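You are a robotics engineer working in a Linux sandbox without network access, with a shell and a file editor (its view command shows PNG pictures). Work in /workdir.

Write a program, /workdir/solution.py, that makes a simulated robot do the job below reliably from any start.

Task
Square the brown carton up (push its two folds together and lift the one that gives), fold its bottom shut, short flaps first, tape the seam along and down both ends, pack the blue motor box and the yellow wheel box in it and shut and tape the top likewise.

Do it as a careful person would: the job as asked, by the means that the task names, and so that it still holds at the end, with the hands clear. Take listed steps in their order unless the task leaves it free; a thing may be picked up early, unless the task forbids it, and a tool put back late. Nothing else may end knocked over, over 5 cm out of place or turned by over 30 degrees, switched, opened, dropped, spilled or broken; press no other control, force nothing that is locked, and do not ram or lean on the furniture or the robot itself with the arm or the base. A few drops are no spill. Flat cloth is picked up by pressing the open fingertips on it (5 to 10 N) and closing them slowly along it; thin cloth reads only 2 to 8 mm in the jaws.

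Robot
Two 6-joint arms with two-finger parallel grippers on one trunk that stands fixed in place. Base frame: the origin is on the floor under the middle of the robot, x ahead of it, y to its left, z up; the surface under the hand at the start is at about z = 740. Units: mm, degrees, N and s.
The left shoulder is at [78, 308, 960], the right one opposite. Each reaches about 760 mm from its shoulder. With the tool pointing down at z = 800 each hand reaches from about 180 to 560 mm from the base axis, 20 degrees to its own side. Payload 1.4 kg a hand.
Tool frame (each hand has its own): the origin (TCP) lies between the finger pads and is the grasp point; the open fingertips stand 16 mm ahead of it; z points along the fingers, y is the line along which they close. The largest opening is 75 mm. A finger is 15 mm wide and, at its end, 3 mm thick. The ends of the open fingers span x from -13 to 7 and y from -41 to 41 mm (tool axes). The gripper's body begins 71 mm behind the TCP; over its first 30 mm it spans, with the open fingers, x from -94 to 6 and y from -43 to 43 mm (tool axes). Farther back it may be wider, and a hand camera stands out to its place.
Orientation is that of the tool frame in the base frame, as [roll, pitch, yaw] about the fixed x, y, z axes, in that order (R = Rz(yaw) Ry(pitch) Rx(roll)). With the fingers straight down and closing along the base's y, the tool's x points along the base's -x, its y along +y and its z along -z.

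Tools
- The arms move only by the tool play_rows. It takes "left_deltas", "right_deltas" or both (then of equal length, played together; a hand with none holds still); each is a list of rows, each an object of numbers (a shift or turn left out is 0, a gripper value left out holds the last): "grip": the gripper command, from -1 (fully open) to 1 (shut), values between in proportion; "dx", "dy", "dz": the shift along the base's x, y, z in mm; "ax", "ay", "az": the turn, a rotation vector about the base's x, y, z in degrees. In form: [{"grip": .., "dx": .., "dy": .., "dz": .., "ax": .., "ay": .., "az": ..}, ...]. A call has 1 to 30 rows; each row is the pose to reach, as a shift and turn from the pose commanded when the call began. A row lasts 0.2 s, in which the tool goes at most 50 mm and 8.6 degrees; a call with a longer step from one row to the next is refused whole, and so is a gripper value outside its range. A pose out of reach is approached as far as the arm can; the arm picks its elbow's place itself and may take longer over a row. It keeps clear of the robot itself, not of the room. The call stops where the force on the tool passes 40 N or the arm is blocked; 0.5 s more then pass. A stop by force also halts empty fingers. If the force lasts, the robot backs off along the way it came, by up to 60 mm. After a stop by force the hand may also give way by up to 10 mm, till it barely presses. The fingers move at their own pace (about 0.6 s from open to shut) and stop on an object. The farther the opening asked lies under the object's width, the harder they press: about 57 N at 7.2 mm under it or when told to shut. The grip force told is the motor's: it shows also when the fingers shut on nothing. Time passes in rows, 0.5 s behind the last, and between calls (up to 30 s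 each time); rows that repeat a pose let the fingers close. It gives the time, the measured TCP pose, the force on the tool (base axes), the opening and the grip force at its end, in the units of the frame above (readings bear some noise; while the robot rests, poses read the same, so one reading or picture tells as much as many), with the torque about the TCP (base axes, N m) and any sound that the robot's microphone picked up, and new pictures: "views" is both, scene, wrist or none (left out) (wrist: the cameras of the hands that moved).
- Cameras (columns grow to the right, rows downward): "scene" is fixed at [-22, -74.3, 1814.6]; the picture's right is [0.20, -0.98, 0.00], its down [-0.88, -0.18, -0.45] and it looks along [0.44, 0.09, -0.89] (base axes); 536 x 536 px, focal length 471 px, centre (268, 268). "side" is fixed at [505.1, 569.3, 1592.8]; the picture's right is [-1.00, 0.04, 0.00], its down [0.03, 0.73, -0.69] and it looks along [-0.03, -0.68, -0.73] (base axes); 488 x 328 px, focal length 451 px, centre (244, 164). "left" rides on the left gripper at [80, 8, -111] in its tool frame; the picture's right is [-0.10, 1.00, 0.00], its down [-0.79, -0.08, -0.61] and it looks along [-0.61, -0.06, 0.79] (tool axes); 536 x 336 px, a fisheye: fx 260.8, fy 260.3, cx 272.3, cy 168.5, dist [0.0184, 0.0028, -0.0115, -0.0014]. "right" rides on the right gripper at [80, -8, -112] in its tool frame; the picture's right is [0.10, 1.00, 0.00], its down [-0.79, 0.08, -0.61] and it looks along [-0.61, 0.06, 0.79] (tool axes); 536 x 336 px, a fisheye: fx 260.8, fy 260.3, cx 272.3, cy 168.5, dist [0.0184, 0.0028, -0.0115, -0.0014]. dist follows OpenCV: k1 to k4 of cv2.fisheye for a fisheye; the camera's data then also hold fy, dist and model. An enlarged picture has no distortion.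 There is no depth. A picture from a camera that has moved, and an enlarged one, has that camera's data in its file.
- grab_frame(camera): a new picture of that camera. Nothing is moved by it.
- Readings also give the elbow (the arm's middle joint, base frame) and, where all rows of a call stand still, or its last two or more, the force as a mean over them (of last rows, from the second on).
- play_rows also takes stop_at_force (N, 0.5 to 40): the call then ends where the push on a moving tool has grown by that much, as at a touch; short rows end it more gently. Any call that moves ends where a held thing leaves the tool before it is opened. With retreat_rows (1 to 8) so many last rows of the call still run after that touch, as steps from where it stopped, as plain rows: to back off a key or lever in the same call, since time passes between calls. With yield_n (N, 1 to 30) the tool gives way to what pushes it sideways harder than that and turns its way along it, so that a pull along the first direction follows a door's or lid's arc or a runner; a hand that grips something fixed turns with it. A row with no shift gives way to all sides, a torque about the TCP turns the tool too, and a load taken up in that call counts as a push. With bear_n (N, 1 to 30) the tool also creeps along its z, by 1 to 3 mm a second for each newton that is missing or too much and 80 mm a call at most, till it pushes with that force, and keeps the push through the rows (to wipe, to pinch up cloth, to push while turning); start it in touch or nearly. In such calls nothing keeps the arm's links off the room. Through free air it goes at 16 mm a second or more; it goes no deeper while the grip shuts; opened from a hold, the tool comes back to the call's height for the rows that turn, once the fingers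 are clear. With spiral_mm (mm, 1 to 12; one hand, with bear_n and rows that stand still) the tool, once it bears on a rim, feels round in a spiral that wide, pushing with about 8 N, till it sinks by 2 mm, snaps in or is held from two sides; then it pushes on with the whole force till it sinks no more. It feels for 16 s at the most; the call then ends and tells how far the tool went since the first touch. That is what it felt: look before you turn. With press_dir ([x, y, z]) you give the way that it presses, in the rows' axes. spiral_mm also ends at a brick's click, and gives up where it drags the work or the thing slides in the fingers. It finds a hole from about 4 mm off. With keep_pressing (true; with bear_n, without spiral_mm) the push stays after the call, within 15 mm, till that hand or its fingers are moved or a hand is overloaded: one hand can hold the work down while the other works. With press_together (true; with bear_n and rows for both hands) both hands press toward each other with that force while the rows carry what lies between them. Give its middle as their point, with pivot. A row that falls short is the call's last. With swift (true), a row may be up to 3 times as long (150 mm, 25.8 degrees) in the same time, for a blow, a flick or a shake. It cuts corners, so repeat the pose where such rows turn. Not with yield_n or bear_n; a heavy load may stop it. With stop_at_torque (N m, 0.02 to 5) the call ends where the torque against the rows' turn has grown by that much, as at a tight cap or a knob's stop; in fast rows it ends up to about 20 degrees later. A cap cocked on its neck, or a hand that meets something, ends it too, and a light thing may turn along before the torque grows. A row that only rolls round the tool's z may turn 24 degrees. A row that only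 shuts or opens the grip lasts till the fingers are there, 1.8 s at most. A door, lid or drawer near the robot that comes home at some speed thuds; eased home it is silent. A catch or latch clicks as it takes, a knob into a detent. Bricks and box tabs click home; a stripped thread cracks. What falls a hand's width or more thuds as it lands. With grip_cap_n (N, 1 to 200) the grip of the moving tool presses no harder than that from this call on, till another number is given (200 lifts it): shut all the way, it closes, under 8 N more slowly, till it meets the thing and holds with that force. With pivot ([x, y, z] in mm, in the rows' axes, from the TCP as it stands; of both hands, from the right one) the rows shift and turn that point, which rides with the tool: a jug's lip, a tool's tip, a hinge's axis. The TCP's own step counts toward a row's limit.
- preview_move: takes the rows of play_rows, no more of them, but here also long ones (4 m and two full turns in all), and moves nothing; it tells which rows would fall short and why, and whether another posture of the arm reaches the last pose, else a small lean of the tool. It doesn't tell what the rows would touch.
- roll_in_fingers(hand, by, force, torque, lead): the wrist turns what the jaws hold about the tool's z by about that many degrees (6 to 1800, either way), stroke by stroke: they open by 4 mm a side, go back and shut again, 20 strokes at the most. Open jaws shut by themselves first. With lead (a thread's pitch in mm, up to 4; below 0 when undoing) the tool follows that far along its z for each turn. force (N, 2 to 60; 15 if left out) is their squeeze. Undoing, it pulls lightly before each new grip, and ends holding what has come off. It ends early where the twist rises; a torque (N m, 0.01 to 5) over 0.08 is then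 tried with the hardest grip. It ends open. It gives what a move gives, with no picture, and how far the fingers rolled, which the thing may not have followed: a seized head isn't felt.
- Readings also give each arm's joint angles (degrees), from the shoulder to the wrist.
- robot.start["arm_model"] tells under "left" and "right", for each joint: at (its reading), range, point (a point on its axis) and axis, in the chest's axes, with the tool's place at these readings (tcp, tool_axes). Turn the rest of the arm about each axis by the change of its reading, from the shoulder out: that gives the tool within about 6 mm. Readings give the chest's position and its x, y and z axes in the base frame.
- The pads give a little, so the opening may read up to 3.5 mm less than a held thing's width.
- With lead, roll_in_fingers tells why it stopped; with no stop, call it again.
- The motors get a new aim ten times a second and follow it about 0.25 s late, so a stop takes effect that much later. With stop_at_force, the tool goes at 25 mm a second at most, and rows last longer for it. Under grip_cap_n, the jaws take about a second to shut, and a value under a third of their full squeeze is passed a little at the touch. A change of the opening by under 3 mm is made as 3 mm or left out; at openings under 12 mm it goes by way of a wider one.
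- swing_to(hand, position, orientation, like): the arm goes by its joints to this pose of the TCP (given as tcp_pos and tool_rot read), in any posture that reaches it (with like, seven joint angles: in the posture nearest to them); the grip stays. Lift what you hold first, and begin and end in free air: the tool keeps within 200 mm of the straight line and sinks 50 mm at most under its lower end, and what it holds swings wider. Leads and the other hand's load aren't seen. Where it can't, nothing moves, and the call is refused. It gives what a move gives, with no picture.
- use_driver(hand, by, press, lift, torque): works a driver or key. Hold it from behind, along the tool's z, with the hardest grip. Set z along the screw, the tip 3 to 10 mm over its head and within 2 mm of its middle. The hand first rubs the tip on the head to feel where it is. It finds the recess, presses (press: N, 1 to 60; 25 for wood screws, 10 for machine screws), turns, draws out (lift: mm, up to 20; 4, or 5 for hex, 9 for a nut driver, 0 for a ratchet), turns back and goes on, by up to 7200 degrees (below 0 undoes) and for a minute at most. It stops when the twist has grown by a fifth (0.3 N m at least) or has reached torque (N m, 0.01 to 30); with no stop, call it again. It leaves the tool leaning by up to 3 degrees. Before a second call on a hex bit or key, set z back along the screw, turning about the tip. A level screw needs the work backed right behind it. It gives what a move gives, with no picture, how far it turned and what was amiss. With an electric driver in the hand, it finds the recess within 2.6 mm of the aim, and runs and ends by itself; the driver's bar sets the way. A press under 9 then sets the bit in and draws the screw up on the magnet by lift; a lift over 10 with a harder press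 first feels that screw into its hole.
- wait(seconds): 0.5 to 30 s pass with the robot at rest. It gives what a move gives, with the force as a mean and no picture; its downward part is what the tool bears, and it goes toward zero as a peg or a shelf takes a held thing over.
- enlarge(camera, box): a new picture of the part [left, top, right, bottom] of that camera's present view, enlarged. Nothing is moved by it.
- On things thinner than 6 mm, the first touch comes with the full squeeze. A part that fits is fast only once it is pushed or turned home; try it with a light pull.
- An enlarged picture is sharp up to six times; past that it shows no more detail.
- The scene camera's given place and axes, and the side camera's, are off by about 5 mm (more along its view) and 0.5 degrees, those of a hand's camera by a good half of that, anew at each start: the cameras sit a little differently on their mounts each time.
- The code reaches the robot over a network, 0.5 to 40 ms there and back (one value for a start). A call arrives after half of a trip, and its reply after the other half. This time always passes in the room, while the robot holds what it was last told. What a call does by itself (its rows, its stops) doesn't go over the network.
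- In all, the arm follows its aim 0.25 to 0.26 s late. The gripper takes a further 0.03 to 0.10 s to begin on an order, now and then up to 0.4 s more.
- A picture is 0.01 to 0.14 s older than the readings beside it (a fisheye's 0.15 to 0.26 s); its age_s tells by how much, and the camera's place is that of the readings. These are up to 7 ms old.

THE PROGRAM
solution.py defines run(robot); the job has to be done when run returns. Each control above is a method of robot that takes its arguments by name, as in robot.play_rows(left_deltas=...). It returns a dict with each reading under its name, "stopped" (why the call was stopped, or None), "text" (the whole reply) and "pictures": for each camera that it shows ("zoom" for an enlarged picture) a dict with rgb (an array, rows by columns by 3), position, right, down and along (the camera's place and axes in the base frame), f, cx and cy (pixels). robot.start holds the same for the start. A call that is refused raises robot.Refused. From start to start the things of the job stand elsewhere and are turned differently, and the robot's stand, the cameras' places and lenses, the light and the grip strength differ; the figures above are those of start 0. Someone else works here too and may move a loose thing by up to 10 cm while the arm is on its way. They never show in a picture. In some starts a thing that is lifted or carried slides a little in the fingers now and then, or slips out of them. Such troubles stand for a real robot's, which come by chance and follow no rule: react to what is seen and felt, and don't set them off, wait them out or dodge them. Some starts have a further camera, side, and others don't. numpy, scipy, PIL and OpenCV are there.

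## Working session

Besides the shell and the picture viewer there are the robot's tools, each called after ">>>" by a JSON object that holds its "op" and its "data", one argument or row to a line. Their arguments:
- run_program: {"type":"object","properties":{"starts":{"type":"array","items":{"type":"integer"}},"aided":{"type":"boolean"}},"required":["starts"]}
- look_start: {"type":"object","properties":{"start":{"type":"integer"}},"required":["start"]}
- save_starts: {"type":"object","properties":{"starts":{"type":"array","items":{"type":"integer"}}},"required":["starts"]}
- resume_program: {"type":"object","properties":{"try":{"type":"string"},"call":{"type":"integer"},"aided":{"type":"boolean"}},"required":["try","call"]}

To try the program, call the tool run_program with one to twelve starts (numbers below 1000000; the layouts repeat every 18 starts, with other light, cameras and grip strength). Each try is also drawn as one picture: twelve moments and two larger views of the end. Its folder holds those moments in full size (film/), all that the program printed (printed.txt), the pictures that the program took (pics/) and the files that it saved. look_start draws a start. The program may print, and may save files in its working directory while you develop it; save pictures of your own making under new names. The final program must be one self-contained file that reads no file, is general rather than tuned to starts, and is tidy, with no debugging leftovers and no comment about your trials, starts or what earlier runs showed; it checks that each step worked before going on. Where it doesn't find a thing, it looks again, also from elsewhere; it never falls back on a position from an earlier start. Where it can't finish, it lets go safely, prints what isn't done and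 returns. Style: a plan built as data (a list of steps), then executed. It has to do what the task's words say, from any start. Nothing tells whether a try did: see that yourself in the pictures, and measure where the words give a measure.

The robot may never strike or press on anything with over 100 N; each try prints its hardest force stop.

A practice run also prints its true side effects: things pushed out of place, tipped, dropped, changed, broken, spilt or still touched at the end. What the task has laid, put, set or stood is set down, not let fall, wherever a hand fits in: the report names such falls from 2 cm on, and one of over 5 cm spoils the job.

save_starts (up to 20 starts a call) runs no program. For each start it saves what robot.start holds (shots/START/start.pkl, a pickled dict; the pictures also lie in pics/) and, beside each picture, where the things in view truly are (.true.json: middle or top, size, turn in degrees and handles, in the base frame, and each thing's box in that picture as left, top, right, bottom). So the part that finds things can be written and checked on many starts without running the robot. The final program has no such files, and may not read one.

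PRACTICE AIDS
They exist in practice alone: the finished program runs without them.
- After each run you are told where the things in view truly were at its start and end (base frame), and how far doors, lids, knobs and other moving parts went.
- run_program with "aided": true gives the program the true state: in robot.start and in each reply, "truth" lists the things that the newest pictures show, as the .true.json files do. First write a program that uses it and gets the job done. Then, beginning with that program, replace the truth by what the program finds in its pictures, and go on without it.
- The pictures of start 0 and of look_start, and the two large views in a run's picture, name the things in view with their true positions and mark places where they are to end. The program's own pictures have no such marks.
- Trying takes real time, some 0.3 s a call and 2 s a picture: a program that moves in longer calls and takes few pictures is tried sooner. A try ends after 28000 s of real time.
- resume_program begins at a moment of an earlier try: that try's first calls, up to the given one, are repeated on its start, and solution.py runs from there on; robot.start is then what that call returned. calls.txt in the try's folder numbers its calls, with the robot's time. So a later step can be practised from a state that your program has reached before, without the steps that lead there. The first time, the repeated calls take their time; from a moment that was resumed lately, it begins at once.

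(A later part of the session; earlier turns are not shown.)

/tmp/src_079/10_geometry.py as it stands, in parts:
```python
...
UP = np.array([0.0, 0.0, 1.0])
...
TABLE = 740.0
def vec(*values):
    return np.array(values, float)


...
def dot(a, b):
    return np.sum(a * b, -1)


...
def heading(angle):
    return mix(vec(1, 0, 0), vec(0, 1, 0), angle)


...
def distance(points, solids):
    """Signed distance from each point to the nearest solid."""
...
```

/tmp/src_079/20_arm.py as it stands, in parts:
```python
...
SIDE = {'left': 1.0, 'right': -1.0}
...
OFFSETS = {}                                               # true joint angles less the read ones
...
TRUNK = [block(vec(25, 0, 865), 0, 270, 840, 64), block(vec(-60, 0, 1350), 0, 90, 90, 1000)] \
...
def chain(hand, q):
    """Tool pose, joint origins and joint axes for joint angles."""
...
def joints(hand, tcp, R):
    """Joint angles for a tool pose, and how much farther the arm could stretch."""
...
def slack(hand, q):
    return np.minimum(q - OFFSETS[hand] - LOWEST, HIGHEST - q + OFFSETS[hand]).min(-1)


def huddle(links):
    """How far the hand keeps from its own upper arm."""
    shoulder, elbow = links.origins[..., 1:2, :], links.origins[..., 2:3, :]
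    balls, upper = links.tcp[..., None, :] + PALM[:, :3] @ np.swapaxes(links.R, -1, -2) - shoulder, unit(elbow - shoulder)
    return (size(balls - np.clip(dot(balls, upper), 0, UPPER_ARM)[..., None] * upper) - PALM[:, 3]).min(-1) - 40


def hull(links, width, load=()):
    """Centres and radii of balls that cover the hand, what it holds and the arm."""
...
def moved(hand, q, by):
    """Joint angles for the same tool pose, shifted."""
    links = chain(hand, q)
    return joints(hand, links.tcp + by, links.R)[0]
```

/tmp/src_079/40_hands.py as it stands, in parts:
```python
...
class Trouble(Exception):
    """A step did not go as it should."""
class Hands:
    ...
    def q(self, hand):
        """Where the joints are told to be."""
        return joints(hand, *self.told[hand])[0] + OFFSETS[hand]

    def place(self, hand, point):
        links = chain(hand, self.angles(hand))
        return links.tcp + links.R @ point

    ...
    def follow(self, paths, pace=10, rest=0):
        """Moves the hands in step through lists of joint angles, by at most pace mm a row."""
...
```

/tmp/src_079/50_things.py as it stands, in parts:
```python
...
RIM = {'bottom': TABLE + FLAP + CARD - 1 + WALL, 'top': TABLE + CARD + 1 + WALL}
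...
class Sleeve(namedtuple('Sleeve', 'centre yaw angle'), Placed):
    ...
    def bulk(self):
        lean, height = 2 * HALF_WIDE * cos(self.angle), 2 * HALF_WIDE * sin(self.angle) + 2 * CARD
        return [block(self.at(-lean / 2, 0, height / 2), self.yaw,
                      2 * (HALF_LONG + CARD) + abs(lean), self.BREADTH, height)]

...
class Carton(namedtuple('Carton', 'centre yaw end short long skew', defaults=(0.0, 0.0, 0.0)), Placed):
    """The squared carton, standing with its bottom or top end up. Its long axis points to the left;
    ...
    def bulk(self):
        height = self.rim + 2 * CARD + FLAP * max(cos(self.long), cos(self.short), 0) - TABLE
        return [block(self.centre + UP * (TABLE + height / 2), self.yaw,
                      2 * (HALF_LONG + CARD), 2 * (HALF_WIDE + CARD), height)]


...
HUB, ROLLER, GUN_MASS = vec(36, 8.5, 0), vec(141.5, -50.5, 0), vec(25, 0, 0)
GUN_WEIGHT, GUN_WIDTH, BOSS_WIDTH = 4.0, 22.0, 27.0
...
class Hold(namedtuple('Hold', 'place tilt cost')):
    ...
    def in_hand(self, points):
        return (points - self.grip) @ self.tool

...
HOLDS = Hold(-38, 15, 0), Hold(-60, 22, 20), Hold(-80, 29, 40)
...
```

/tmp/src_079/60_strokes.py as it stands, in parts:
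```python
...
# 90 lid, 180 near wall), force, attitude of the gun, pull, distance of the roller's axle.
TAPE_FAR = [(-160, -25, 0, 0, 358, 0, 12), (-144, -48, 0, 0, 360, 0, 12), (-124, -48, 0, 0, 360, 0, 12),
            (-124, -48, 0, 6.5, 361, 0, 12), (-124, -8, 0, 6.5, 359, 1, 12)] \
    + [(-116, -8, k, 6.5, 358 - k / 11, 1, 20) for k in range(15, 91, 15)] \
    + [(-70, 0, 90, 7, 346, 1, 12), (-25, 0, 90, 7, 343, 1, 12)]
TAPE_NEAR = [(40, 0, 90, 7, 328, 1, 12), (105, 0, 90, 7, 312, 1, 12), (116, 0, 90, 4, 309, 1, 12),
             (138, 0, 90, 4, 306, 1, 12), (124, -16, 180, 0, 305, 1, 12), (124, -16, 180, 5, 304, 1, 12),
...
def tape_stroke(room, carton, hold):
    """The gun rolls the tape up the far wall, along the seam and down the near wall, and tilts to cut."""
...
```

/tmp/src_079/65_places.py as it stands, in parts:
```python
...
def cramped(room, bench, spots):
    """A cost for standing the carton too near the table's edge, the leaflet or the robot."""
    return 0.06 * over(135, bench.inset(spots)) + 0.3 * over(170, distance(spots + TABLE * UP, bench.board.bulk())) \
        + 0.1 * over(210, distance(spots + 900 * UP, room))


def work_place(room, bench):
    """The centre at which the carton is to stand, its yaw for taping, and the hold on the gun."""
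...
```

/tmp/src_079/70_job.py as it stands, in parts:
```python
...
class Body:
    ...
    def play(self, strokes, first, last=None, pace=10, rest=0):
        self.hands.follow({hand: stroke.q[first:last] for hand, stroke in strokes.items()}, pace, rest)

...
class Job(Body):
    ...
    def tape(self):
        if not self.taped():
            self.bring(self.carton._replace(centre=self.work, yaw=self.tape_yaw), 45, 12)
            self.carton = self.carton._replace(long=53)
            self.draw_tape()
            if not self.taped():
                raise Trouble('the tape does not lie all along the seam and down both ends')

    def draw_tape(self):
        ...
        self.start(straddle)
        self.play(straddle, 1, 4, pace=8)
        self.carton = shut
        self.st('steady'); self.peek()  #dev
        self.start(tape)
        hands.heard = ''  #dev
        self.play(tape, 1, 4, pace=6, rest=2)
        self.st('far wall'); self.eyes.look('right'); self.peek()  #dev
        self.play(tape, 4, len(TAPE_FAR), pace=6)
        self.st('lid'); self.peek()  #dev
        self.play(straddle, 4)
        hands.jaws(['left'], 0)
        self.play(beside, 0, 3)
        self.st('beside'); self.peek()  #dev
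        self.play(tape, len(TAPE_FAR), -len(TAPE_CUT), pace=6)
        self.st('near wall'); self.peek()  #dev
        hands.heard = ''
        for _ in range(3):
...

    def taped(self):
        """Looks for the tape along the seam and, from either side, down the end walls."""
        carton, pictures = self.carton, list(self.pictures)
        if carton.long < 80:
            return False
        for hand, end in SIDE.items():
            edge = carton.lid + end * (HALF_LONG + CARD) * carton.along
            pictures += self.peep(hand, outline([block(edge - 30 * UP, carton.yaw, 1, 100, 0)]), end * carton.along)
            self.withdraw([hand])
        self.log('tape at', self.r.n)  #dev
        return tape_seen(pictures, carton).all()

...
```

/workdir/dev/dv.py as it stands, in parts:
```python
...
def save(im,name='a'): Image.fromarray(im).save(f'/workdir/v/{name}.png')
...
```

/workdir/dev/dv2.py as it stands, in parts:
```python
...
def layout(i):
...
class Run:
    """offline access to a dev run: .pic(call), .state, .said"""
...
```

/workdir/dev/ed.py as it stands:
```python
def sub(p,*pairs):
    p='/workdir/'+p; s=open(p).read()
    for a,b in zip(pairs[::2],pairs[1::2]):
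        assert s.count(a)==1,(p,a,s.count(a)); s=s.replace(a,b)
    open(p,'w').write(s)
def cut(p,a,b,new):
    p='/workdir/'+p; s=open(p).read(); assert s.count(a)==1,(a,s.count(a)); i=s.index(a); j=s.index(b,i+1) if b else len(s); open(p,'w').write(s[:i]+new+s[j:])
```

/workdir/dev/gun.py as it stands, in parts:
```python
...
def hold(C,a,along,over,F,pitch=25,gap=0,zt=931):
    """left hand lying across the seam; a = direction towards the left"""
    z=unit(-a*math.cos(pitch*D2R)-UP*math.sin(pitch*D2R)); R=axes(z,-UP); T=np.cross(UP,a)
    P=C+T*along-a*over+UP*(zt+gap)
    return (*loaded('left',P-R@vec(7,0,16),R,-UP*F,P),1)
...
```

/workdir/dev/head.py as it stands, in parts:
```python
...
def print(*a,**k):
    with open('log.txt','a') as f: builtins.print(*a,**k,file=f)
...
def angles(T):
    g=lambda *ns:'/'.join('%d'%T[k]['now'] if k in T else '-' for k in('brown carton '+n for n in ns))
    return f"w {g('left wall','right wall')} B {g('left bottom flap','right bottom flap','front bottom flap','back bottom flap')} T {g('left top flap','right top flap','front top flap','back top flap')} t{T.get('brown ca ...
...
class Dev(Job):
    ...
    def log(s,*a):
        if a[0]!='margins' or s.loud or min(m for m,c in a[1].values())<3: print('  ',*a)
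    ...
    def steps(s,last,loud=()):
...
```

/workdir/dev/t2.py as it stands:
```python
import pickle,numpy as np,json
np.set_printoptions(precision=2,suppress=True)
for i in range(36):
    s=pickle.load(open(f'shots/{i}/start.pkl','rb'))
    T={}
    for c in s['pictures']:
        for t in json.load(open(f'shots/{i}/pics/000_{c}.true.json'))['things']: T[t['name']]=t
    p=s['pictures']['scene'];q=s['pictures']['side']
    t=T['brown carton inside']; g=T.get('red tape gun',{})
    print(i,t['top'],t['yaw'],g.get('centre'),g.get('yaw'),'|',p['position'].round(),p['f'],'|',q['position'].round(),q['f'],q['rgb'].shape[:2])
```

View /workdir/v/a.png

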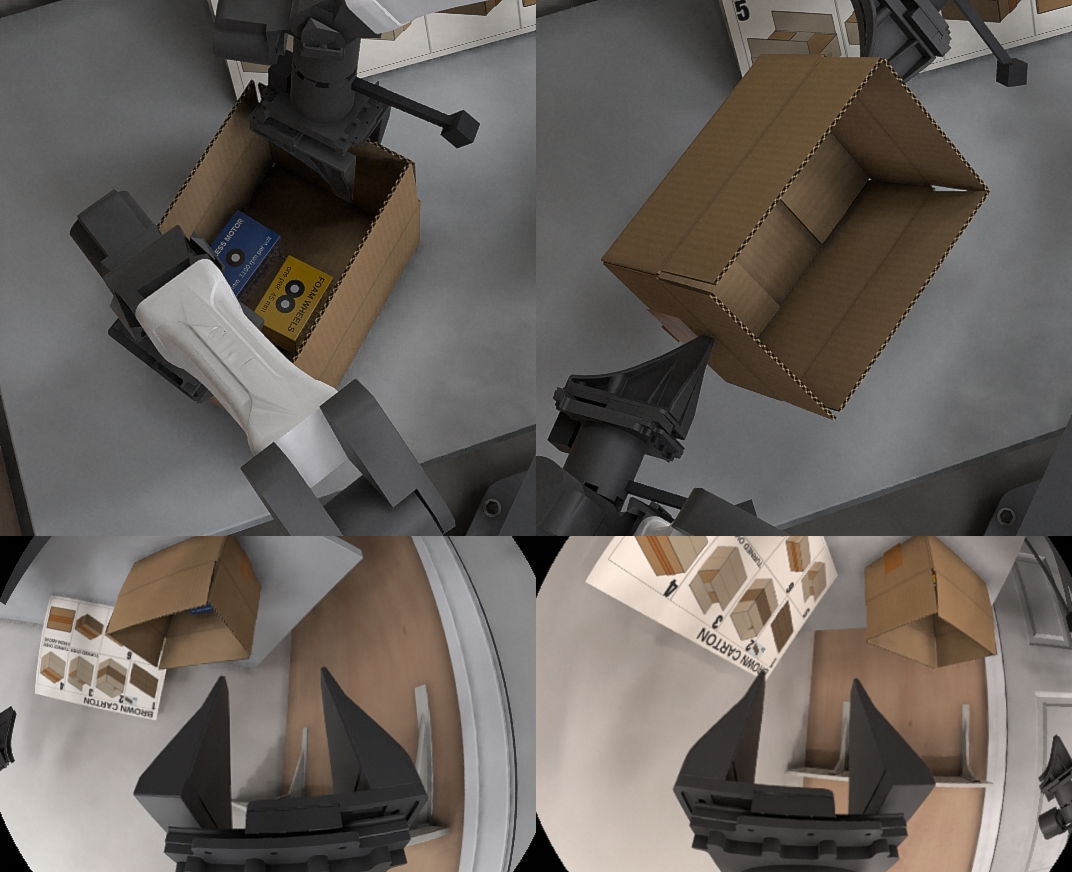

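```bash
cd /workdir; python - <<'E'
exec(open('dev/ed.py').read())
cut('src/60_strokes.py',"TAPE_FAR = [","TAPE_NEAR = [","""TAPE_FAR = [(-160, -25, 0, 0, 358, 0, 12), (-144, -48, 0, 0, 360, 0, 12), (-124, -48, 0, 0, 360, 0, 12),
            (-124, -48, 0, 6.5, 361, 0, 12), (-124, -8, 0, 6.5, 359, 1, 12), (-116, -8, 30, 6.5, 355, 1, 20),
            (-70, 0, 90, 7, 346, 1, 12), (-25, 0, 90, 7, 343, 1, 12)]
""")
sub('src/70_job.py',"""        self.play(tape, 4, len(TAPE_FAR), pace=6)
""","""        self.climb(tape['right'].q[4:6])
        self.play(tape, 6, len(TAPE_FAR), pace=6)
""","""    def taped(self):""","""    def climb(self, way):
        \"\"\"Takes the roller up the far wall, and higher step by step till it rolls over the edge.\"\"\"
        hands, roller = self.hands, self.hold.in_hand(ROLLER)
        start = hands.place('right', roller)
        hands.follow({'right': way[0]}, 6)
        for rise in range(0, 25, 3):
            hands.follow({'right': moved('right', way[1], rise * UP)}, 6, rest=1)
            gone = hands.place('right', roller) - start
            self.log('climb', rise, *(round(dot(gone, axis)) for axis in (self.carton.along, self.carton.across, UP)))  #dev
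            if dot(gone, self.carton.along) > 12 and gone[2] > 48:
                return
        raise Trouble('the tape gun does not come over the edge')

    def taped(self):""")
E
grep -n "TAPE_FAR\|tape.q\[" src/*.py | cut -c1-170
cat > dev/k1.py <<'E'
class X(Dev):
    def st(s,tag,hs=SIDE):
        Dev.st(s,tag,hs)
        if 'right' in s.loads:
            c=s.carton._replace(long=90); L=chain('right',s.hands.angles('right')); p=L.tcp+L.R@s.hold.in_hand(ROLLER)-c.lid
            print(f'     s {dot(p,c.along):.1f} c {dot(p,c.across):.1f} z {p[2]:.1f}')
def run(robot):
    X(robot).steps(10,loud=(9,))
E
bash dev/mk2.sh k1 079_start86 338
```

```text
src/60_strokes.py:380:    passing = [solid for q in tape.q[[-10, -7, -5, -2]] for solid in arm_solids('right', q, GUN_WIDTH, hold.load)]
src/60_strokes.py:389:TAPE_FAR = [(-160, -25, 0, 0, 358, 0, 12), (-144, -48, 0, 0, 360, 0, 12), (-124, -48, 0, 0, 360, 0, 12),
src/60_strokes.py:403:    for s, z, surface, force, attitude, pull, radius in TAPE_FAR + TAPE_NEAR + TAPE_CUT:
src/70_job.py:642:        self.play(tape, 6, len(TAPE_FAR), pace=6)
src/70_job.py:648:        self.play(tape, len(TAPE_FAR), -len(TAPE_CUT), pace=6)
```

>>> {"op": "resume_program", "data": {
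  "try": "079_start86",
  "call": 338
}}

```text
start 86: the program ran to its end; ended at 895 s after 80 calls; force stops 0; side effects: none; picture: runs/083_start86/film.png
truly, at the start (base frame, mm): brown carton middle [294.0, -173.0, 742.0], turned -135.0 degrees; blue motor box middle [461.0, -76.0, 764.0], turned 36.0 degrees; brown carton inside top [262.0, -142.0, 828.0], turned -135.0 degrees; yellow wheel box middle [556.0, 36.0, 760.0], turned 117.0 degrees; brown carton back top flap middle [240.0, -360.0, 752.0], turned to 0.0 degrees (shut 90.0, open 0.0); brown carton back wall middle [173.0, -293.0, 752.0], turned to 178.0 degrees (shut 90.0, open 0.0); brown carton front top flap middle [360.0, -239.0, 742.0], turned to 0.0 degrees (shut 90.0, open 0.0); leaflet middle [445.0, -444.0, 873.0], turned -135.0 degrees; brown carton left top flap middle [382.0, -212.0, 749.0], turned to 0.0 degrees (shut 90.0, open 0.0); brown carton left wall middle [318.0, -148.0, 749.0], turned to 2.0 degrees (shut 90.0, open 0.0); brown carton back bottom flap middle [107.0, -227.0, 752.0], turned to 0.0 degrees (shut 90.0, open 0.0); brown carton front bottom flap middle [227.0, -107.0, 742.0], turned to 0.0 degrees (shut 90.0, open 0.0); brown carton left bottom flap middle [255.0, -85.0, 749.0], turned to 0.0 degrees (shut 90.0, open 0.0); red tape gun middle [6.0, -495.0, 769.0], turned -35.0 degrees
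truly, at the end (base frame, mm): brown carton middle [401.0, -101.0, 876.0], turned -39.0 degrees; blue motor box middle [14.0, -719.0, 764.0], turned -98.0 degrees; brown carton inside top [456.0, -34.0, 921.0], turned -39.0 degrees; yellow wheel box middle [-109.0, -643.0, 760.0], turned 62.0 degrees; leaflet middle [445.0, -444.0, 873.0], turned -135.0 degrees; brown carton left wall middle [363.0, 41.0, 876.0], turned to 87.8 degrees (shut 90.0, open 0.0); brown carton left bottom flap middle [396.0, 13.0, 923.0], turned to 90.1 degrees (shut 90.0, open 0.0); brown carton front bottom flap middle [428.0, -68.0, 927.0], turned to 90.2 degrees (shut 90.0, open 0.0); brown carton left top flap middle [363.0, 41.0, 787.0], turned to 0.0 degrees (shut 90.0, open 0.0); brown carton front top flap middle [402.0, -101.0, 783.0], turned to 0.6 degrees (shut 90.0, open 0.0); brown carton back bottom flap middle [488.0, -4.0, 927.0], turned to 90.3 degrees (shut 90.0, open 0.0); brown carton back wall middle [515.0, 30.0, 876.0], turned to 92.2 degrees (shut 90.0, open 0.0); brown carton right bottom flap middle [521.0, -84.0, 918.0], turned to 96.4 degrees (shut 90.0, open 0.0); red tape gun middle [-2.0, -537.0, 769.0], turned -18.0 degrees; brown carton right wall middle [553.0, -112.0, 876.0], turned to 87.8 degrees (shut 90.0, open 0.0); brown carton back top flap middle [515.0, 29.0, 783.0], turned to 1.1 degrees (shut 90.0, open 0.0)
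truly, parts that move: brown carton back top flap turns from 90 (shut) to 0 (open) degrees: 0 at the start, 0 to 1.9 on the way, 1.1 at the end; brown carton back wall turns from 90 (shut) to 0 (open) degrees: 178 at the start, 92.2 to 178 on the way, 92.2 at the end; brown carton front top flap turns from 90 (shut) to 0 (open) degrees: 0 at the start, -0.2 to 1 on the way, 0.6 at the end; brown carton left top flap turns from 90 (shut) to 0 (open) degrees: 0 at the start, 0 to 0 on the way, 0 at the end; brown carton left wall turns from 90 (shut) to 0 (open) degrees: 2 at the start, 2 to 87.8 on the way, 87.8 at the end; brown carton back bottom flap turns from 90 (shut) to 0 (open) degrees: 0 at the start, 0 to 90.3 on the way, 90.3 at the end; brown carton front bottom flap turns from 90 (shut) to 0 (open) degrees: 0 at the start, 0 to 90.3 on the way, 90.2 at the end; brown carton left bottom flap turns from 90 (shut) to 0 (open) degrees: 0 at the start, 0 to 90.1 on the way, 90.1 at the end
[418] end t=895
```

```bash
cd /workdir; d=$(ls -d runs/*start86 | tail -1); echo $d; cat $d/log.txt | sed 's/  */ /g' | cut -c1-170 | tail -36; cat /tmp/t2.py /tmp/t5.py
```

```text
runs/083_start86
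 margins {'r': (14, 1)}
 [365] gun |r p[ -63. -543. 835.] e[-6. -1. -5.] F[-0. 0. -6.] w22 
 s -108.3 c -686.0 z -92.8
 beside margin 22
 margins {'l': (56, 1)}
 [370] steady |l p[415. -12. 934.] e[ 37. -33. 55.] F[ 0. -1. 17.] w75 |r p[ -63. -543. 835.] e[-7. -1. -5.] F[-1. -1. -4.] w22 
 s -108.2 c -686.4 z -92.9
 x1
 margins {'r': (38, 14)}
 [374] far wall |l p[415. -12. 934.] e[ 37. -34. 55.] F[-0. -1. 17.] w75 |r p[ 581. -144. 1063.] e[ 19. -18. -2.] F[ 3. -4. -2.] w22 {'rip': 1}
 s -127.9 c -2.2 z -46.3
 x2
 climb 0 1 -2 43
 climb 3 1 -3 44
 climb 6 1 -3 47
 climb 9 3 -1 52
 climb 12 7 0 57
 climb 15 52 -4 61
 [384] lid |l p[415. -12. 934.] e[ 37. -34. 55.] F[-1. 0. 17.] w75 |r p[ 456. -37. 1126.] e[ 8. 0. 19.] F[4. 1. 8.] w22 {'rip': 5}
 s -27.1 c 4.4 z 13.3
 x3
 [388] beside |l p[478. 37. 930.] e[ 17. -12. 45.] F[-1. 0. 18.] w0 |r p[ 456. -37. 1125.] e[ 8. 1. 19.] F[2. 0. 5.] w22 {'rip': 5}
 s -26.3 c 4.5 z 13.1
 x4
 [392] near wall |l p[478. 36. 930.] e[ 17. -12. 45.] F[-1. -1. 18.] w0 |r p[ 243. 138. 1009.] e[-11. 15. -4.] F[-4. 4. -1.] w22 {'rip': 14}
 s 139.7 c 2.8 z -50.0
 x5
 [395] cut 0 |l p[478. 36. 930.] e[ 16. -12. 45.] F[-1. -1. 18.] w0 |r p[ 255. 128. 1050.] e[ -3. -0. -13.] F[-1. -5. -6.] w22 {'snap': 1}
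 s 171.1 c 0.1 z -43.2
 x6
 [407] tape gun [ -17. -543.] -17 seen 0.94 share 0.94
 [412] carton [451. -39.] 139 ['bottom', 90, 90, 0] seen 0.98 share 0.94
 long [[90, 95], [90, 95]]
 tape at 418
 tape [62. 61. 64. 64. 62. 64. 56. 59. 65. 65. 39. 37.]
[418] end t=895
exec(open('/workdir/dev/dv2.py').read())
def rect(p,c,k=1):
    a=np.arange(-90,90,1/k); d=np.arange(-190,190,1/k); L=HALF_LONG+CARD
    P=(c.lid+np.clip(d,-L,L)[:,None]*c.along-np.maximum(np.abs(d)-L,0)[:,None]*UP)[:,None]+a[None,:,None]*c.across
    px=project(p.camera,P).astype(np.float32)
    im=cv2.remap(p.camera['rgb'],px[...,0],px[...,1],cv2.INTER_LINEAR)
    m=cv2.remap(p.layers[...,3],px[...,0],px[...,1],cv2.INTER_LINEAR); im[m<0.5]//=2; im[...,2][m<0.5]+=60
    return im
ims=[]
for run,n in eval(sys.argv[1]):
    R=Run(run); k0,c=[(k,m.thing) for k,t,m,tr in R.said if k<=n and t=='carton'][-1]
    ks=[k for k in R.shots if k<=k0][-3:]+[k for k in R.shots if k<=n][-2:]
    for k in ks:
        im=rect(R.pic(k),c); cv2.putText(im,f'{run[-2:]} {k} {R.shots[k][0]}',(10,15),0,0.4,(255,255,255),1); ims.append(im)
save(grid(ims,10))
exec(open('/workdir/dev/dv2.py').read())
def wall(p,c,end,k=2.5):
    a=np.arange(-60,60,1/k); d=np.arange(-15,112,1/k); L=HALF_LONG+CARD
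    P=(c.lid+end*(L+np.minimum(d,0))[:,None]*c.along-np.maximum(d,0)[:,None]*UP)[:,None]+a[None,:,None]*c.across
    px=project(p.camera,P).astype(np.float32)
    im=cv2.remap(p.camera['rgb'],px[...,0],px[...,1],cv2.INTER_CUBIC)
    im=np.clip(im*(150/np.median(im[...,0])),0,255).astype(np.uint8)
    for z in range(0,111,10): cv2.line(im,(0,int((z+15)*k)),(16 if z%50==0 else 7,int((z+15)*k)),(255,255,255),1)
    return im
ims=[]
for run,n in eval(sys.argv[1]):
    R=Run(run); k0,c=[(k,m.thing) for k,t,m,tr in R.said if k<=n and t=='carton'][-1]
    for k,end in zip([k for k in R.shots if k<=n][-2:],(1,-1)):
        im=wall(R.pic(k),c,end); cv2.putText(im,f'{run[-2:]} {c.end} {"near" if end>0 else "far"}',(20,15),0,0.5,(255,255,255),1); ims.append(im)
save(grid(ims,4))
```

```bash
cd /workdir && python /tmp/t2.py "[('083_start86',418)]" && cp v/a.png v/b.png && python /tmp/t5.py "[('083_start86',418)]" && python - <<'E'
from PIL import Image
a,b=Image.open('/workdir/v/b.png'),Image.open('/workdir/v/a.png')
im=Image.new('RGB',(900+600,380)); im.paste(a,(0,0)); im.paste(b,(900,0)); im.save('/workdir/v/a.png')
E
cat src/65_places*
```

```text
# ------------------------------------------------------------------------------------------- places
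# Where the work is done, chosen so that both arms reach it and have room.

def radius(hand, at):
    return size((at - MOUNT[hand]) * FLAT)


def outline(solids):
    """Points all over the floor plan of some blocks."""
    spread = np.array([(x / 6, y / 4, 0) for x in range(-6, 7) for y in range(-4, 5)
                       if abs(x) == 6 or abs(y) == 4 or x % 3 == y % 2 == 0])
    return np.vstack([centre + (spread * half) @ R.T for centre, R, half in solids])


def elbow_room(sleeve):
    """The patch of table that squaring the carton up takes."""
    return block(sleeve.at(-HALF_WIDE), sleeve.yaw, 2 * (HALF_LONG + HALF_WIDE + 65), sleeve.BREADTH + 40, 300)


def work_patches(work, upright):
    """The patches of table that turning the carton and holding it by its ends take."""
    return [block(work + UP * TABLE, yaw, 440, 185, 300) for yaw in (0, 45, 90, 135)] \
        + [block(upright.at(), upright.yaw, 480, 230, 300)]


def in_the_way(thing, solids, gap=0):
    return distance(outline(thing.bulk()), solids).min() < gap


def cramped(room, bench, spots):
    """A cost for standing the carton too near the table's edge, the leaflet or the robot."""
    return 0.06 * over(135, bench.inset(spots)) + 0.3 * over(170, distance(spots + TABLE * UP, bench.board.bulk())) \
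        + 0.1 * over(210, distance(spots + 900 * UP, room))


def work_place(room, bench):
    """The centre at which the carton is to stand, its yaw for taping, and the hold on the gun."""
    spots = lattice(vec(450, -70, 0), 150, 12)
    rough = cramped(room, bench, spots) + 0.004 * over(radius('left', spots), 510) + 0.01 * over(radius('right', spots), 465)
    options = []
    for k in np.flatnonzero(rough < rough.min() + 50):
        for skew, hold in itertools.product((-4, 0, 4, 8), HOLDS):
            yaw = bearing(MOUNT['left'] - spots[k]) + skew
            cost = rough[k] + hold.cost + 0.3 * (skew - 4) ** 2 + 3 * tape_stroke(room, Carton(spots[k], yaw, 'top'), hold).cost
            options.append((cost, k, yaw, hold))

    def whole_cost(option):
        cost, k, yaw, hold = option
        bottom, top = (Carton(spots[k], yaw, end) for end in RIM)
        steady = [stroke for carton in (bottom, top)
                  for stroke in steady_strokes(room, carton, hold, tape_stroke(room, carton, hold))]
        return cost + 3 * tape_stroke(room, bottom, hold).cost + sum(stroke.cost for stroke in steady) \
            + total({hand: long_stroke(room, top, hand) for hand in SIDE}) + hold_stroke(room, top).cost

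    _, k, yaw, hold = min(sorted(options)[:40:2], key=whole_cost)
    return spots[k], yaw, hold


def packing_place(room, bench, work, hand):
    """The nearest place to the work place at which a hand reaches into the carton."""
    spots = lattice(work, 200, 8)
    return spots[np.argmin(size(spots - work) + 0.2 * over(radius(hand, spots), 455) + cramped(room, bench, spots))]


def place_for(plan, room, bench, work, end):
    """Where the carton is to stand, at the work place or near it, so that the hands can play the strokes of a plan."""
    spots = lattice(work, 40, 40)
    costs = 0.5 * size(spots - work) + cramped(room, bench, spots) + [total(plan(room, squarely(at, end))) for at in spots]
    return squarely(spots[costs.argmin()], end)


def opening_place(room, bench, standing, flat, boxes):
    """Where the flat carton is to lie while it is squared up, and lifted to where it is to stand."""
    options, work = [], standing.centre
    for centre in lattice(work + vec(0, 60, 0), 180, 15):
        for skew in (-8, -4, 0, 4):
            sleeve = flat._replace(centre=centre, yaw=square_yaw(centre) + skew)
            left, right = sleeve.corner(1, 0), sleeve.corner(-1, 1)
            cost = 0.1 * skew ** 2 + 0.0004 * size(centre - work) ** 2 + 0.0002 * size(centre - flat.centre) ** 2 \
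                + 0.05 * over(60, bench.margin(left)) + 0.05 * over(105, bench.inset(centre)) \
                + 0.01 * over(radius('left', left), 590) + 0.02 * over(330, radius('right', right)) \
                + 0.01 * over(390, centre[0]) + 0.15 * shortfall(distance(outline(sleeve.bulk()), room).min() - 8, 22) \
                + 0.02 * over(110, distance(right + 40 * UP, room)) \
                + 25 * sum(in_the_way(box, [elbow_room(sleeve)]) for box in boxes)
            options.append((cost, len(options), sleeve))
    return min((cost + anvil_stroke(room, sleeve).cost + raise_stroke(room, sleeve).cost
                + total(stand_strokes(room, sleeve._replace(angle=90), standing)), k, sleeve)
               for cost, k, sleeve in sorted(options)[:60:4])[2]


def gun_place(room, bench, work, gun, hold):
    """A place near the gun's own at which it lies so that the right hand can pick it up for taping."""
    options = []
    for hub in lattice(gun.place(HUB), 160, 40):
        for skew in (65, 80, 95, 110):
            yaw = bearing(hub - MOUNT['right']) + skew
            goal = Gun(hub - turn(UP * yaw) @ HUB, yaw)
            way = outline([solid for pose in between(gun, goal) for solid in pose.bulk()])
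            cost = 0.0004 * size(hub - gun.place(HUB) * FLAT) ** 2 + 0.002 * (yaw - gun.yaw) ** 2 \
                + 0.05 * over(90, bench.margin(hub)) + 0.1 * over(25, distance(way, room).min()) \
                + 0.02 * over(240, size((outline(goal.bulk()) - work) * FLAT).min()) \
                + 0.01 * over(290, radius('right', goal.place(hold.grip))) + 0.01 * over(radius('right', hub), 430)
            options.append((cost, len(options), goal))
    options = [(cost + gun_stroke(room, goal, hold).cost, k, goal) for cost, k, goal in sorted(options)[:60]]
    return min((cost + drag_stroke(room, gun, goal).cost, k, goal) for cost, k, goal in sorted(options)[:8])[2]


def packing_grips(room, carton, hand, box, first):
    """The holds with which a box can be lowered into the carton, each with its stroke."""
    grips = [Grip(hand, 0, pitch, offset) for pitch in (0, -8, 8, 16) for offset in (0, -14, 14)]
    options = [(grip, pack_stroke(room, carton, box, grip, first)) for grip in grips]
    return [(grip, stroke) for grip, stroke in options if stroke.margin > -3]


def best_packing(room, box, options, least=4):
    """The best of these holds for the box as it lies: its cost, the hold, and its two strokes."""
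    plans = [(grip, grasp_stroke(room, box, grip), pack) for held, pack in options
             for grip in (held, held._replace(flip=180))]
    return min(((grip.cost + grasp.cost + pack.cost, grip, grasp, pack) for grip, grasp, pack in plans
                if grasp.margin > least), key=lambda plan: plan[0], default=None)


def free_spots(room, bench):
    spots = lattice(vec(350, -100, 0), 750, 25)
    return spots[(bench.margin(spots) > 55) & (distance(spots + UP * (TABLE + 5), room) > 65)]


def waiting_cost(room, bench, needed, hand, spots):
    """How ill spots suit a box that waits to be packed by a hand."""
    low = spots + UP * (TABLE + 25)
    return 0.01 * over(radius(hand, spots), 430) + 0.02 * over(260, radius(hand, spots)) \
        + 150 * (distance(low, needed) < 55) + 0.02 * over(90, np.maximum(distance(low, needed), 55)) \
        + 0.02 * over(100, distance(low, room)) + 0.02 * over(170, distance(low, TRUNK)) \
        + 0.02 * over(80, bench.margin(spots))


def grasps(room, box, hand):
    """The best few holds that a hand has on a box, each with its cost."""
    grips = [Grip(hand, flip, pitch, offset, *skew) for flip in (0, 180)
             for pitch in (-63, -59, *range(-54, 55, 9), 59, 63) for offset in ((0,) if abs(pitch) < 50 else (0, -24, 24))
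             for skew in ((0, 0), (14, 0), (-14, 0), (0, 14), (0, -14))]
    strokes = ((grip, grasp_stroke(room, box, grip)) for grip in grips)
    return sorted((grip.cost + stroke.cost, grip) for grip, stroke in strokes if stroke.margin > 4)[:3]


def hops(room, box, hand, spots, costs, packer):
    """Ways for a hand to move a box to one of some spots: cost, hold and goal, the best first."""
    plans = []
    for cost, grip in grasps(room, box, hand):
        for k in np.argsort(costs + 0.1 * over(radius(hand, spots), 450 + 4 * abs(grip.pitch)))[:32:2]:
            for skew in range(0, 360, 20):
                goal = box._replace(centre=spots[k], yaw=bearing(spots[k] - MOUNT[packer]) + skew)
                lay = grasp_stroke(room, goal, grip)
                if lay.margin > 4:
                    plans.append((costs[k] + cost + lay.cost + 30 * sin(skew) ** 2, grip, goal))
    return sorted(plans, key=lambda plan: plan[0])


def best_hop(room, bench, carton, box, needed, packer, packings):
    """The move that takes a box off the needed patches to where the packing hand can pack it. If only the other
    hand reaches the box, that one hands it over, on the table or on the flat carton."""
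    flat = isinstance(carton, Sleeve)
    spots = free_spots(room + carton.bulk(), bench)
    spots = spots[size(spots - box.centre) > 40]
    room = room if flat else room + carton.bulk()
    plans = hops(room, box, packer, spots, waiting_cost(room, bench, needed, packer, spots)
                 + 0.01 * size(spots - box.centre), packer)
    fitting = (plan for gap in (12, 4) for plan in plans[:150]
               if not in_the_way(plan[2], needed, gap) and best_packing(room, plan[2], packings, gap))
    if not plans:
        spots = np.vstack([spots] + [carton.at(along, across, carton.thickness(along) - 2 - TABLE) for along in
                                     range(-230, 61, 29) for across in range(-75, 76, 25) if flat])
        plans = hops(room, box, OTHER[packer], spots, 0.003 * over(radius(packer, spots), 450) + spots[:, 2], packer)
        fitting = (plan for plan in plans[:40:4] if grasps(room, plan[2], packer))
    return next(itertools.chain(fitting, plans), None)

Traceback (most recent call last):
  File "/tmp/t2.py", line 14, in <module>
    im=rect(R.pic(k),c); cv2.putText(im,f'{run[-2:]} {k} {R.shots[k][0]}',(10,15),0,0.4,(255,255,255),1); ims.append(im)
            ~~~~~^^^
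  File "<string>", line 87, in pic
  File "<string>", line 86, in raw
AssertionError: ('scene', '/workdir/runs/083_start86/pics/458_right.png')
```

```bash
cd /workdir && python - <<'E'
from PIL import Image
import glob
d='runs/083_start86/'
F=sorted(glob.glob(d+'pics/*.png'),key=lambda f:int(f.split('/')[-1].split('_')[0]))
L=[f for f in F if 'left' in f][-1]; R=[f for f in F if 'right' in f][-1]; S=[f for f in F if 'scene' in f][-1]
im=Image.new('RGB',(1072,672))
im.paste(Image.open(L),(0,0)); im.paste(Image.open(R),(0,336)); im.paste(Image.open(S).crop((100,100,368,436)).resize((536,672),Image.LANCZOS),(536,0)); im.save('v/a.png')
E
cat > /tmp/m1.py <<'E'
exec(open('/workdir/dev/dv2.py').read())
for i in (4,3,13,17,7,9):
    bench,flat,gun,boxes=layout(i); room=TRUNK+bench.bulk()
    w,yaw,hold=work_place(room,bench); print(i,w,round(yaw),hold)
    for end in RIM:
        print(end,[[round(tape_stroke(room,Carton(w+a*heading(yaw)+b*heading(yaw-90),yaw,end,90,90),hold).margin) for a in (-15,0,15)] for b in (-15,0,15)],'yaw',[round(tape_stroke(room,Carton(w,yaw+d,end,90,90),hold).margin) for d in (-4,4)])
E
python /tmp/m1.py
```

```text
4 [ 348. -196.    0.] 120 Hold(place=-60, tilt=22, cost=20)
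bottom [[8, 4, -3], [9, 8, 8], [10, 9, 9]] yaw [8, 0]
top [[0, 0, -3], [0, 0, 0], [0, 0, 0]] yaw [0, 0]
3 [ 396. -112.    0.] 129 Hold(place=-60, tilt=22, cost=20)
bottom [[16, 15, 9], [18, 16, 15], [19, 18, 17]] yaw [15, 15]
top [[0, 0, 0], [0, 0, 0], [0, 0, 0]] yaw [0, 0]
13 [420. -28.   0.] 142 Hold(place=-60, tilt=22, cost=20)
bottom [[19, 9, -1], [26, 16, 7], [29, 24, 15]] yaw [24, 10]
top [[0, 0, -1], [0, 0, 0], [0, 0, 0]] yaw [0, 0]
17 [432. -16.   0.] 144 Hold(place=-60, tilt=22, cost=20)
bottom [[26, 16, 6], [23, 23, 13], [18, 24, 20]] yaw [27, 17]
top [[0, 0, 0], [0, 0, 0], [0, 0, 0]] yaw [0, 0]
7 [468. -52.   0.] 139 Hold(place=-38, tilt=15, cost=0)
bottom [[35, 37, 37], [37, 38, 38], [33, 39, 39]] yaw [37, 35]
top [[17, 7, 2], [24, 15, 6], [24, 23, 14]] yaw [24, 8]
9 [456. -28.   0.] 144 Hold(place=-38, tilt=15, cost=0)
bottom [[34, 35, 36], [32, 36, 38], [27, 33, 39]] yaw [39, 29]
top [[2, 1, -7], [6, 1, 1], [8, 4, 1]] yaw [4, 1]
```

View /workdir/v/a.png

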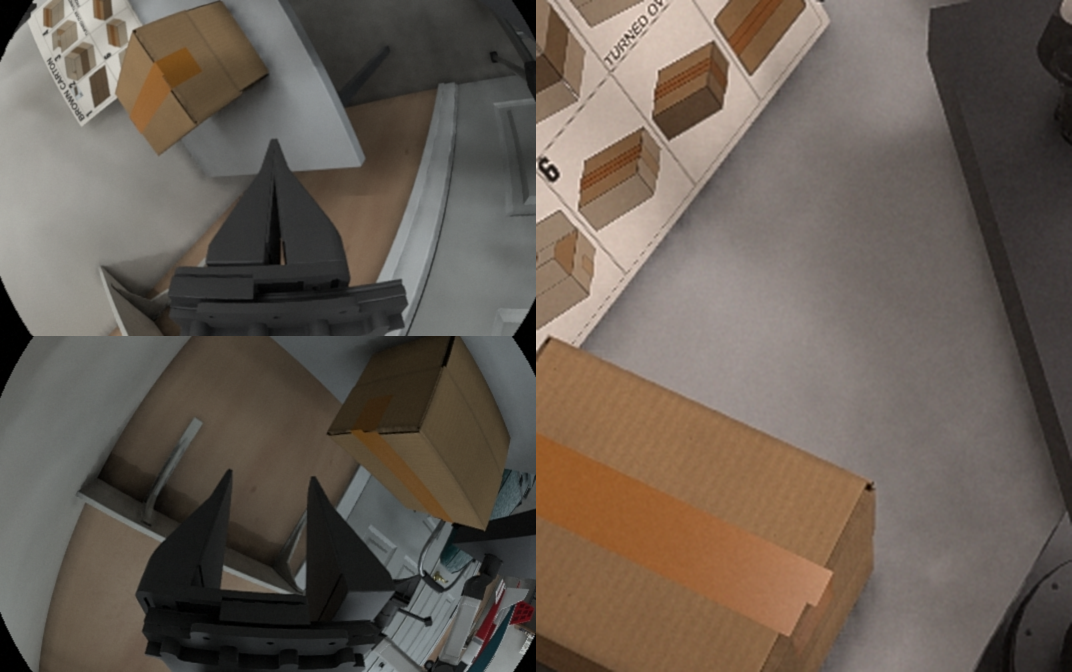

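```bash
cd /workdir && grep -n "def huddle" -A22 src/20_arm.py; grep -n "^TRUNK" -B3 -A6 src/*.py | cut -c1-190; grep -n "def hull" -B16 -A16 src/20_arm.py | cut -c1-170
```

```text
80:def huddle(links):
81-    """How far the hand keeps from its own upper arm."""
82-    shoulder, elbow = links.origins[..., 1:2, :], links.origins[..., 2:3, :]
83-    balls, upper = links.tcp[..., None, :] + PALM[:, :3] @ np.swapaxes(links.R, -1, -2) - shoulder, unit(elbow - shoulder)
84-    return (size(balls - np.clip(dot(balls, upper), 0, UPPER_ARM)[..., None] * upper) - PALM[:, 3]).min(-1) - 40
85-
86-
87-def hull(links, width, load=()):
88-    """Centres and radii of balls that cover the hand, what it holds and the arm."""
89-    fingers = [(FINGER + vec(0, width / 2, 0, 0)) * vec(1, sign, 1, 1) for sign in (1, -1)]
90-    balls = np.vstack(fingers + [PALM, np.reshape(load, (-1, 4))])
91-    centres = links.tcp[..., None, :] + balls[:, :3] @ np.swapaxes(links.R, -1, -2)
92-    o = links.origins
93-    limbs = np.stack([o[..., k, :] * (1 - u) + o[..., k + 1, :] * u for k, u, _ in LIMBS], -2)
94-    return np.concatenate([centres, limbs], -2), np.append(balls[:, 3], [r for _, _, r in LIMBS])
95-
96-
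97-def arm_solids(hand, q, width=WIDEST, load=()):
98-    """An arm, with what it holds, as an obstacle for the other one."""
99-    links = chain(hand, q)
100-    parts = [Solid(links.tcp + links.R @ vec(*centre), links.R, vec(*half)) for centre, half in (
101-        ((-10, 0, -8), (20, width / 2 + 10, 24)), ((-42, 0, -62), (52, max(45, width / 2 + 30), 32)),
102-        ((-44, 0, -135), (32, 32, 45)), ((50, 0, -120), (55, 20, 20)))]
src/20_arm.py-11-WIDEST = 75.0
src/20_arm.py-12-TIP = vec(2, 0, 12)                                        # middle of the shut fingers' end
src/20_arm.py-13-EYE = vec(80, 0, -111)                                     # the hand's camera
src/20_arm.py:14:TRUNK = [block(vec(25, 0, 865), 0, 270, 840, 64), block(vec(-60, 0, 1350), 0, 90, 90, 1000)] \
src/20_arm.py-15-    + [block(mount - UP * 20, 0, 110, 110, 130) for mount in MOUNT.values()]
src/20_arm.py-16-
src/20_arm.py-17-# The hand as balls (x, y, z, radius) in the tool frame; a finger's y counts from its pad.
src/20_arm.py-18-FINGER = np.array([(x, y, z, r) for xs, y, z, r in (
src/20_arm.py-19-    ((2, -8), 3, -6, 5), ((2, -12, -26), 4, -22, 6), ((0, -21, -42), 9, -41, 10),
src/20_arm.py-20-    ((-5, -30, -55, -78), 15, -61, 15)) for x in xs], float)
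71-def give(links, at, force):
72-    """How far the soft joints must be told beyond their angles to push with a force at a point."""
73-    return dot(np.cross(links.axes, at[..., None, :] - links.origins), force[..., None, :]) / STIFFNESS
74-
75-
76-def slack(hand, q):
77-    return np.minimum(q - OFFSETS[hand] - LOWEST, HIGHEST - q + OFFSETS[hand]).min(-1)
78-
79-
80-def huddle(links):
81-    """How far the hand keeps from its own upper arm."""
82-    shoulder, elbow = links.origins[..., 1:2, :], links.origins[..., 2:3, :]
83-    balls, upper = links.tcp[..., None, :] + PALM[:, :3] @ np.swapaxes(links.R, -1, -2) - shoulder, unit(elbow - shoulder)
84-    return (size(balls - np.clip(dot(balls, upper), 0, UPPER_ARM)[..., None] * upper) - PALM[:, 3]).min(-1) - 40
85-
86-
87:def hull(links, width, load=()):
88-    """Centres and radii of balls that cover the hand, what it holds and the arm."""
89-    fingers = [(FINGER + vec(0, width / 2, 0, 0)) * vec(1, sign, 1, 1) for sign in (1, -1)]
90-    balls = np.vstack(fingers + [PALM, np.reshape(load, (-1, 4))])
91-    centres = links.tcp[..., None, :] + balls[:, :3] @ np.swapaxes(links.R, -1, -2)
92-    o = links.origins
93-    limbs = np.stack([o[..., k, :] * (1 - u) + o[..., k + 1, :] * u for k, u, _ in LIMBS], -2)
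94-    return np.concatenate([centres, limbs], -2), np.append(balls[:, 3], [r for _, _, r in LIMBS])
95-
96-
97-def arm_solids(hand, q, width=WIDEST, load=()):
98-    """An arm, with what it holds, as an obstacle for the other one."""
99-    links = chain(hand, q)
100-    parts = [Solid(links.tcp + links.R @ vec(*centre), links.R, vec(*half)) for centre, half in (
101-        ((-10, 0, -8), (20, width / 2 + 10, 24)), ((-42, 0, -62), (52, max(45, width / 2 + 30), 32)),
102-        ((-44, 0, -135), (32, 32, 45)), ((50, 0, -120), (55, 20, 20)))]
103-    for k in (1, 2, 3, 4):
```

```bash
cd /workdir && cat > /tmp/m2.py <<'E'
exec(open('/workdir/dev/dv2.py').read())
R=Run('079_start76'); S=R.states[-1][1]; bench=S['bench']; room=TRUNK+bench.bulk()
print(bench.centre,bench.yaw,layout(4)[0].centre,layout(4)[0].yaw,OFFSETS)
for w,yaw in ((vec(348,-160,0),122),(vec(348,-184,0),120),(vec(348,-196,0),120),(vec(360,-196,0),120),(vec(336,-208,0),118),(vec(360,-160,0),122)):
  for hold in HOLDS[1:]:
    print(w[:2],yaw,hold.place,'cramped %.0f'%cramped(room,bench,w[None])[0],'board %.0f'%distance(w+TABLE*UP,bench.board.bulk()),end=' ')
    for end in RIM:
        s=tape_stroke(room,Carton(w,yaw,end,90,90),hold)
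        print(end,round(s.margin),round(s.cost),[round(tape_stroke(room,Carton(w+d,yaw+y,end,90,90),hold).margin) for d,y in ((vec(-15,0,0),0),(vec(0,15,0),0),(0,3),(0,-3))],end=' ')
    print()
c=Carton(vec(332,-156,0),123,'bottom',90,90); hold=HOLDS[1]
s=tape_stroke(room,c,hold); L=chain('right',s.q); ce,ra=hull(L,GUN_WIDTH,hold.load)
print(slack('right',s.q)); print(joints('right',L.tcp,L.R)[1]); print(huddle(L))
for k,t in enumerate(room): print(k,(distance(ce,[t])-ra).min(-1))
E
python /tmp/m2.py 2>&1 | cut -c1-200
```

```text
[472.9 -61.1   0. ] 89.4724484396288 [399.1 -96.8   0. ] 92.0 {'left': array([ 1. ,  0.7, -0.5, -3.4, -0.6, -1.5]), 'right': array([-1.7, -0.2,  0.5, -1.2, -0.6,  5.3])}
[ 348. -160.] 122 -60 cramped 164 board 150 bottom 8 28 [-5, 8, -1, 7] top 0 34 [-5, 0, -1, 0] 
[ 348. -160.] 122 -80 cramped 164 board 150 bottom 9 31 [-3, 9, -1, 8] top 9 31 [-3, 9, -1, 7] 
[ 348. -184.] 120 -60 cramped 163 board 150 bottom 8 24 [3, 8, 6, 7] top 0 31 [0, 0, 0, 0] 
[ 348. -184.] 120 -80 cramped 163 board 150 bottom 9 26 [4, 9, 6, 8] top 9 27 [5, 9, 6, 9] 
[ 348. -196.] 120 -60 cramped 163 board 150 bottom 7 24 [3, 8, 5, 7] top 0 32 [0, 0, 0, 0] 
[ 348. -196.] 120 -80 cramped 163 board 150 bottom 9 26 [5, 9, 2, 9] top 9 27 [5, 9, 2, 9] 
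[ 360. -196.] 120 -60 cramped 308 board 138 bottom 9 21 [7, 9, 9, 8] top 0 30 [0, 0, 0, 0] 
[ 360. -196.] 120 -80 cramped 308 board 138 bottom 9 24 [9, 9, 9, 9] top 9 25 [9, 9, 9, 9] 
[ 336. -208.] 118 -60 cramped 132 board 162 bottom 6 29 [-1, 6, 2, 6] top 0 37 [-1, 0, 0, 0] 
[ 336. -208.] 118 -80 cramped 132 board 162 bottom 5 34 [-4, 4, 2, 1] top 9 31 [2, 9, 2, 9] 
[ 360. -160.] 122 -60 cramped 311 board 138 bottom 9 19 [6, 9, 9, 8] top 0 27 [0, 0, 0, 0] 
[ 360. -160.] 122 -80 cramped 311 board 138 bottom 9 23 [7, 9, 9, 9] top 9 23 [7, 9, 9, 9] 
[41.4 41.3 43.7 37.2 39.  44.8 54.9 53.6 40.7 20.7 16.5 13.8 10.7  7.3  6.9 16.8 28.2 26.8 18.4 18.3 19.2]
[160.4 182.2 192.8 192.8 162.8 165.6 190.5 196.  190.5 146.4 134.3 111.6 128.8 129.3 145.7 176.8 200.4 188.3 162.2 143.6  96.3]
[228.1 216.2 203.1 169.  179.4 174.2 152.4 139.6 143.8 173.  171.  174.4 167.7 149.1 154.8 145.5 137.4 162.9 172.8 181.2 173.5]
0 [173.2 172.4 169.9 170.7 170.  167.2 151.7 145.3 117.7  77.8  83.   71.   80.5 105.2  84.3  97.4  97.7  78.6  70.7  60.9  83.4]
1 [196.3 193.7 189.1 190.6 190.4 190.3 223.7 208.4 103.4  22.   11.1  -5.5  -5.9  -5.5  -7.3  29.5  67.7  47.8  18.5  11.9  13. ]
2 [444.  444.  444.  444.  444.  444.  444.  436.6 313.6 187.6 169.1 142.1 121.2 119.3  99.3 184.  251.4 221.7 164.3 162.3 211.7]
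3 [65.2 64.4 61.9 62.7 62.  59.2 44.  40.5 55.3 68.3 67.4 63.6 63.2 62.6 61.2 68.4 63.1 66.4 68.1 67.5 67.4]
4 [115.6 111.5 120.6 146.3 167.6 175.7 199.3 218.4 245.  273.1 277.2 287.1 274.4 280.7 264.1 252.2 242.  253.7 259.9 272.7 308. ]
5 [120.3 110.5 117.4 142.5 164.4 172.3 201.  224.2 263.  300.1 299.3 311.4 298.9 292.3 287.8 278.2 275.3 288.9 300.3 312.2 321.9]
6 [252.5 259.2 270.  310.9 309.9 317.7 345.  371.3 420.3 444.  444.  444.  444.  444.  444.  444.  442.2 444.  444.  444.  444. ]
7 [444.  444.  444.  444.  444.  444.  444.  444.  444.  444.  434.3 401.8 401.2 399.7 396.5 444.  444.  444.  444.  435.8 439. ]
8 [444.  444.  444.  444.  444.  444.  444.  444.  444.  343.2 330.9 309.9 320.  321.1 328.9 365.8 417.1 384.6 348.4 334.3 325.9]
9 [444.  444.  444.  444.  444.  444.  444.  444.  444.  402.9 388.4 364.2 368.2 375.5 373.4 427.  444.  444.  400.9 389.4 391.3]
10 [410.8 415.4 434.2 430.7 441.1 444.  444.  420.5 413.5 444.  444.  444.  444.  444.  444.  444.  444.  444.  444.  444.  444. ]
```

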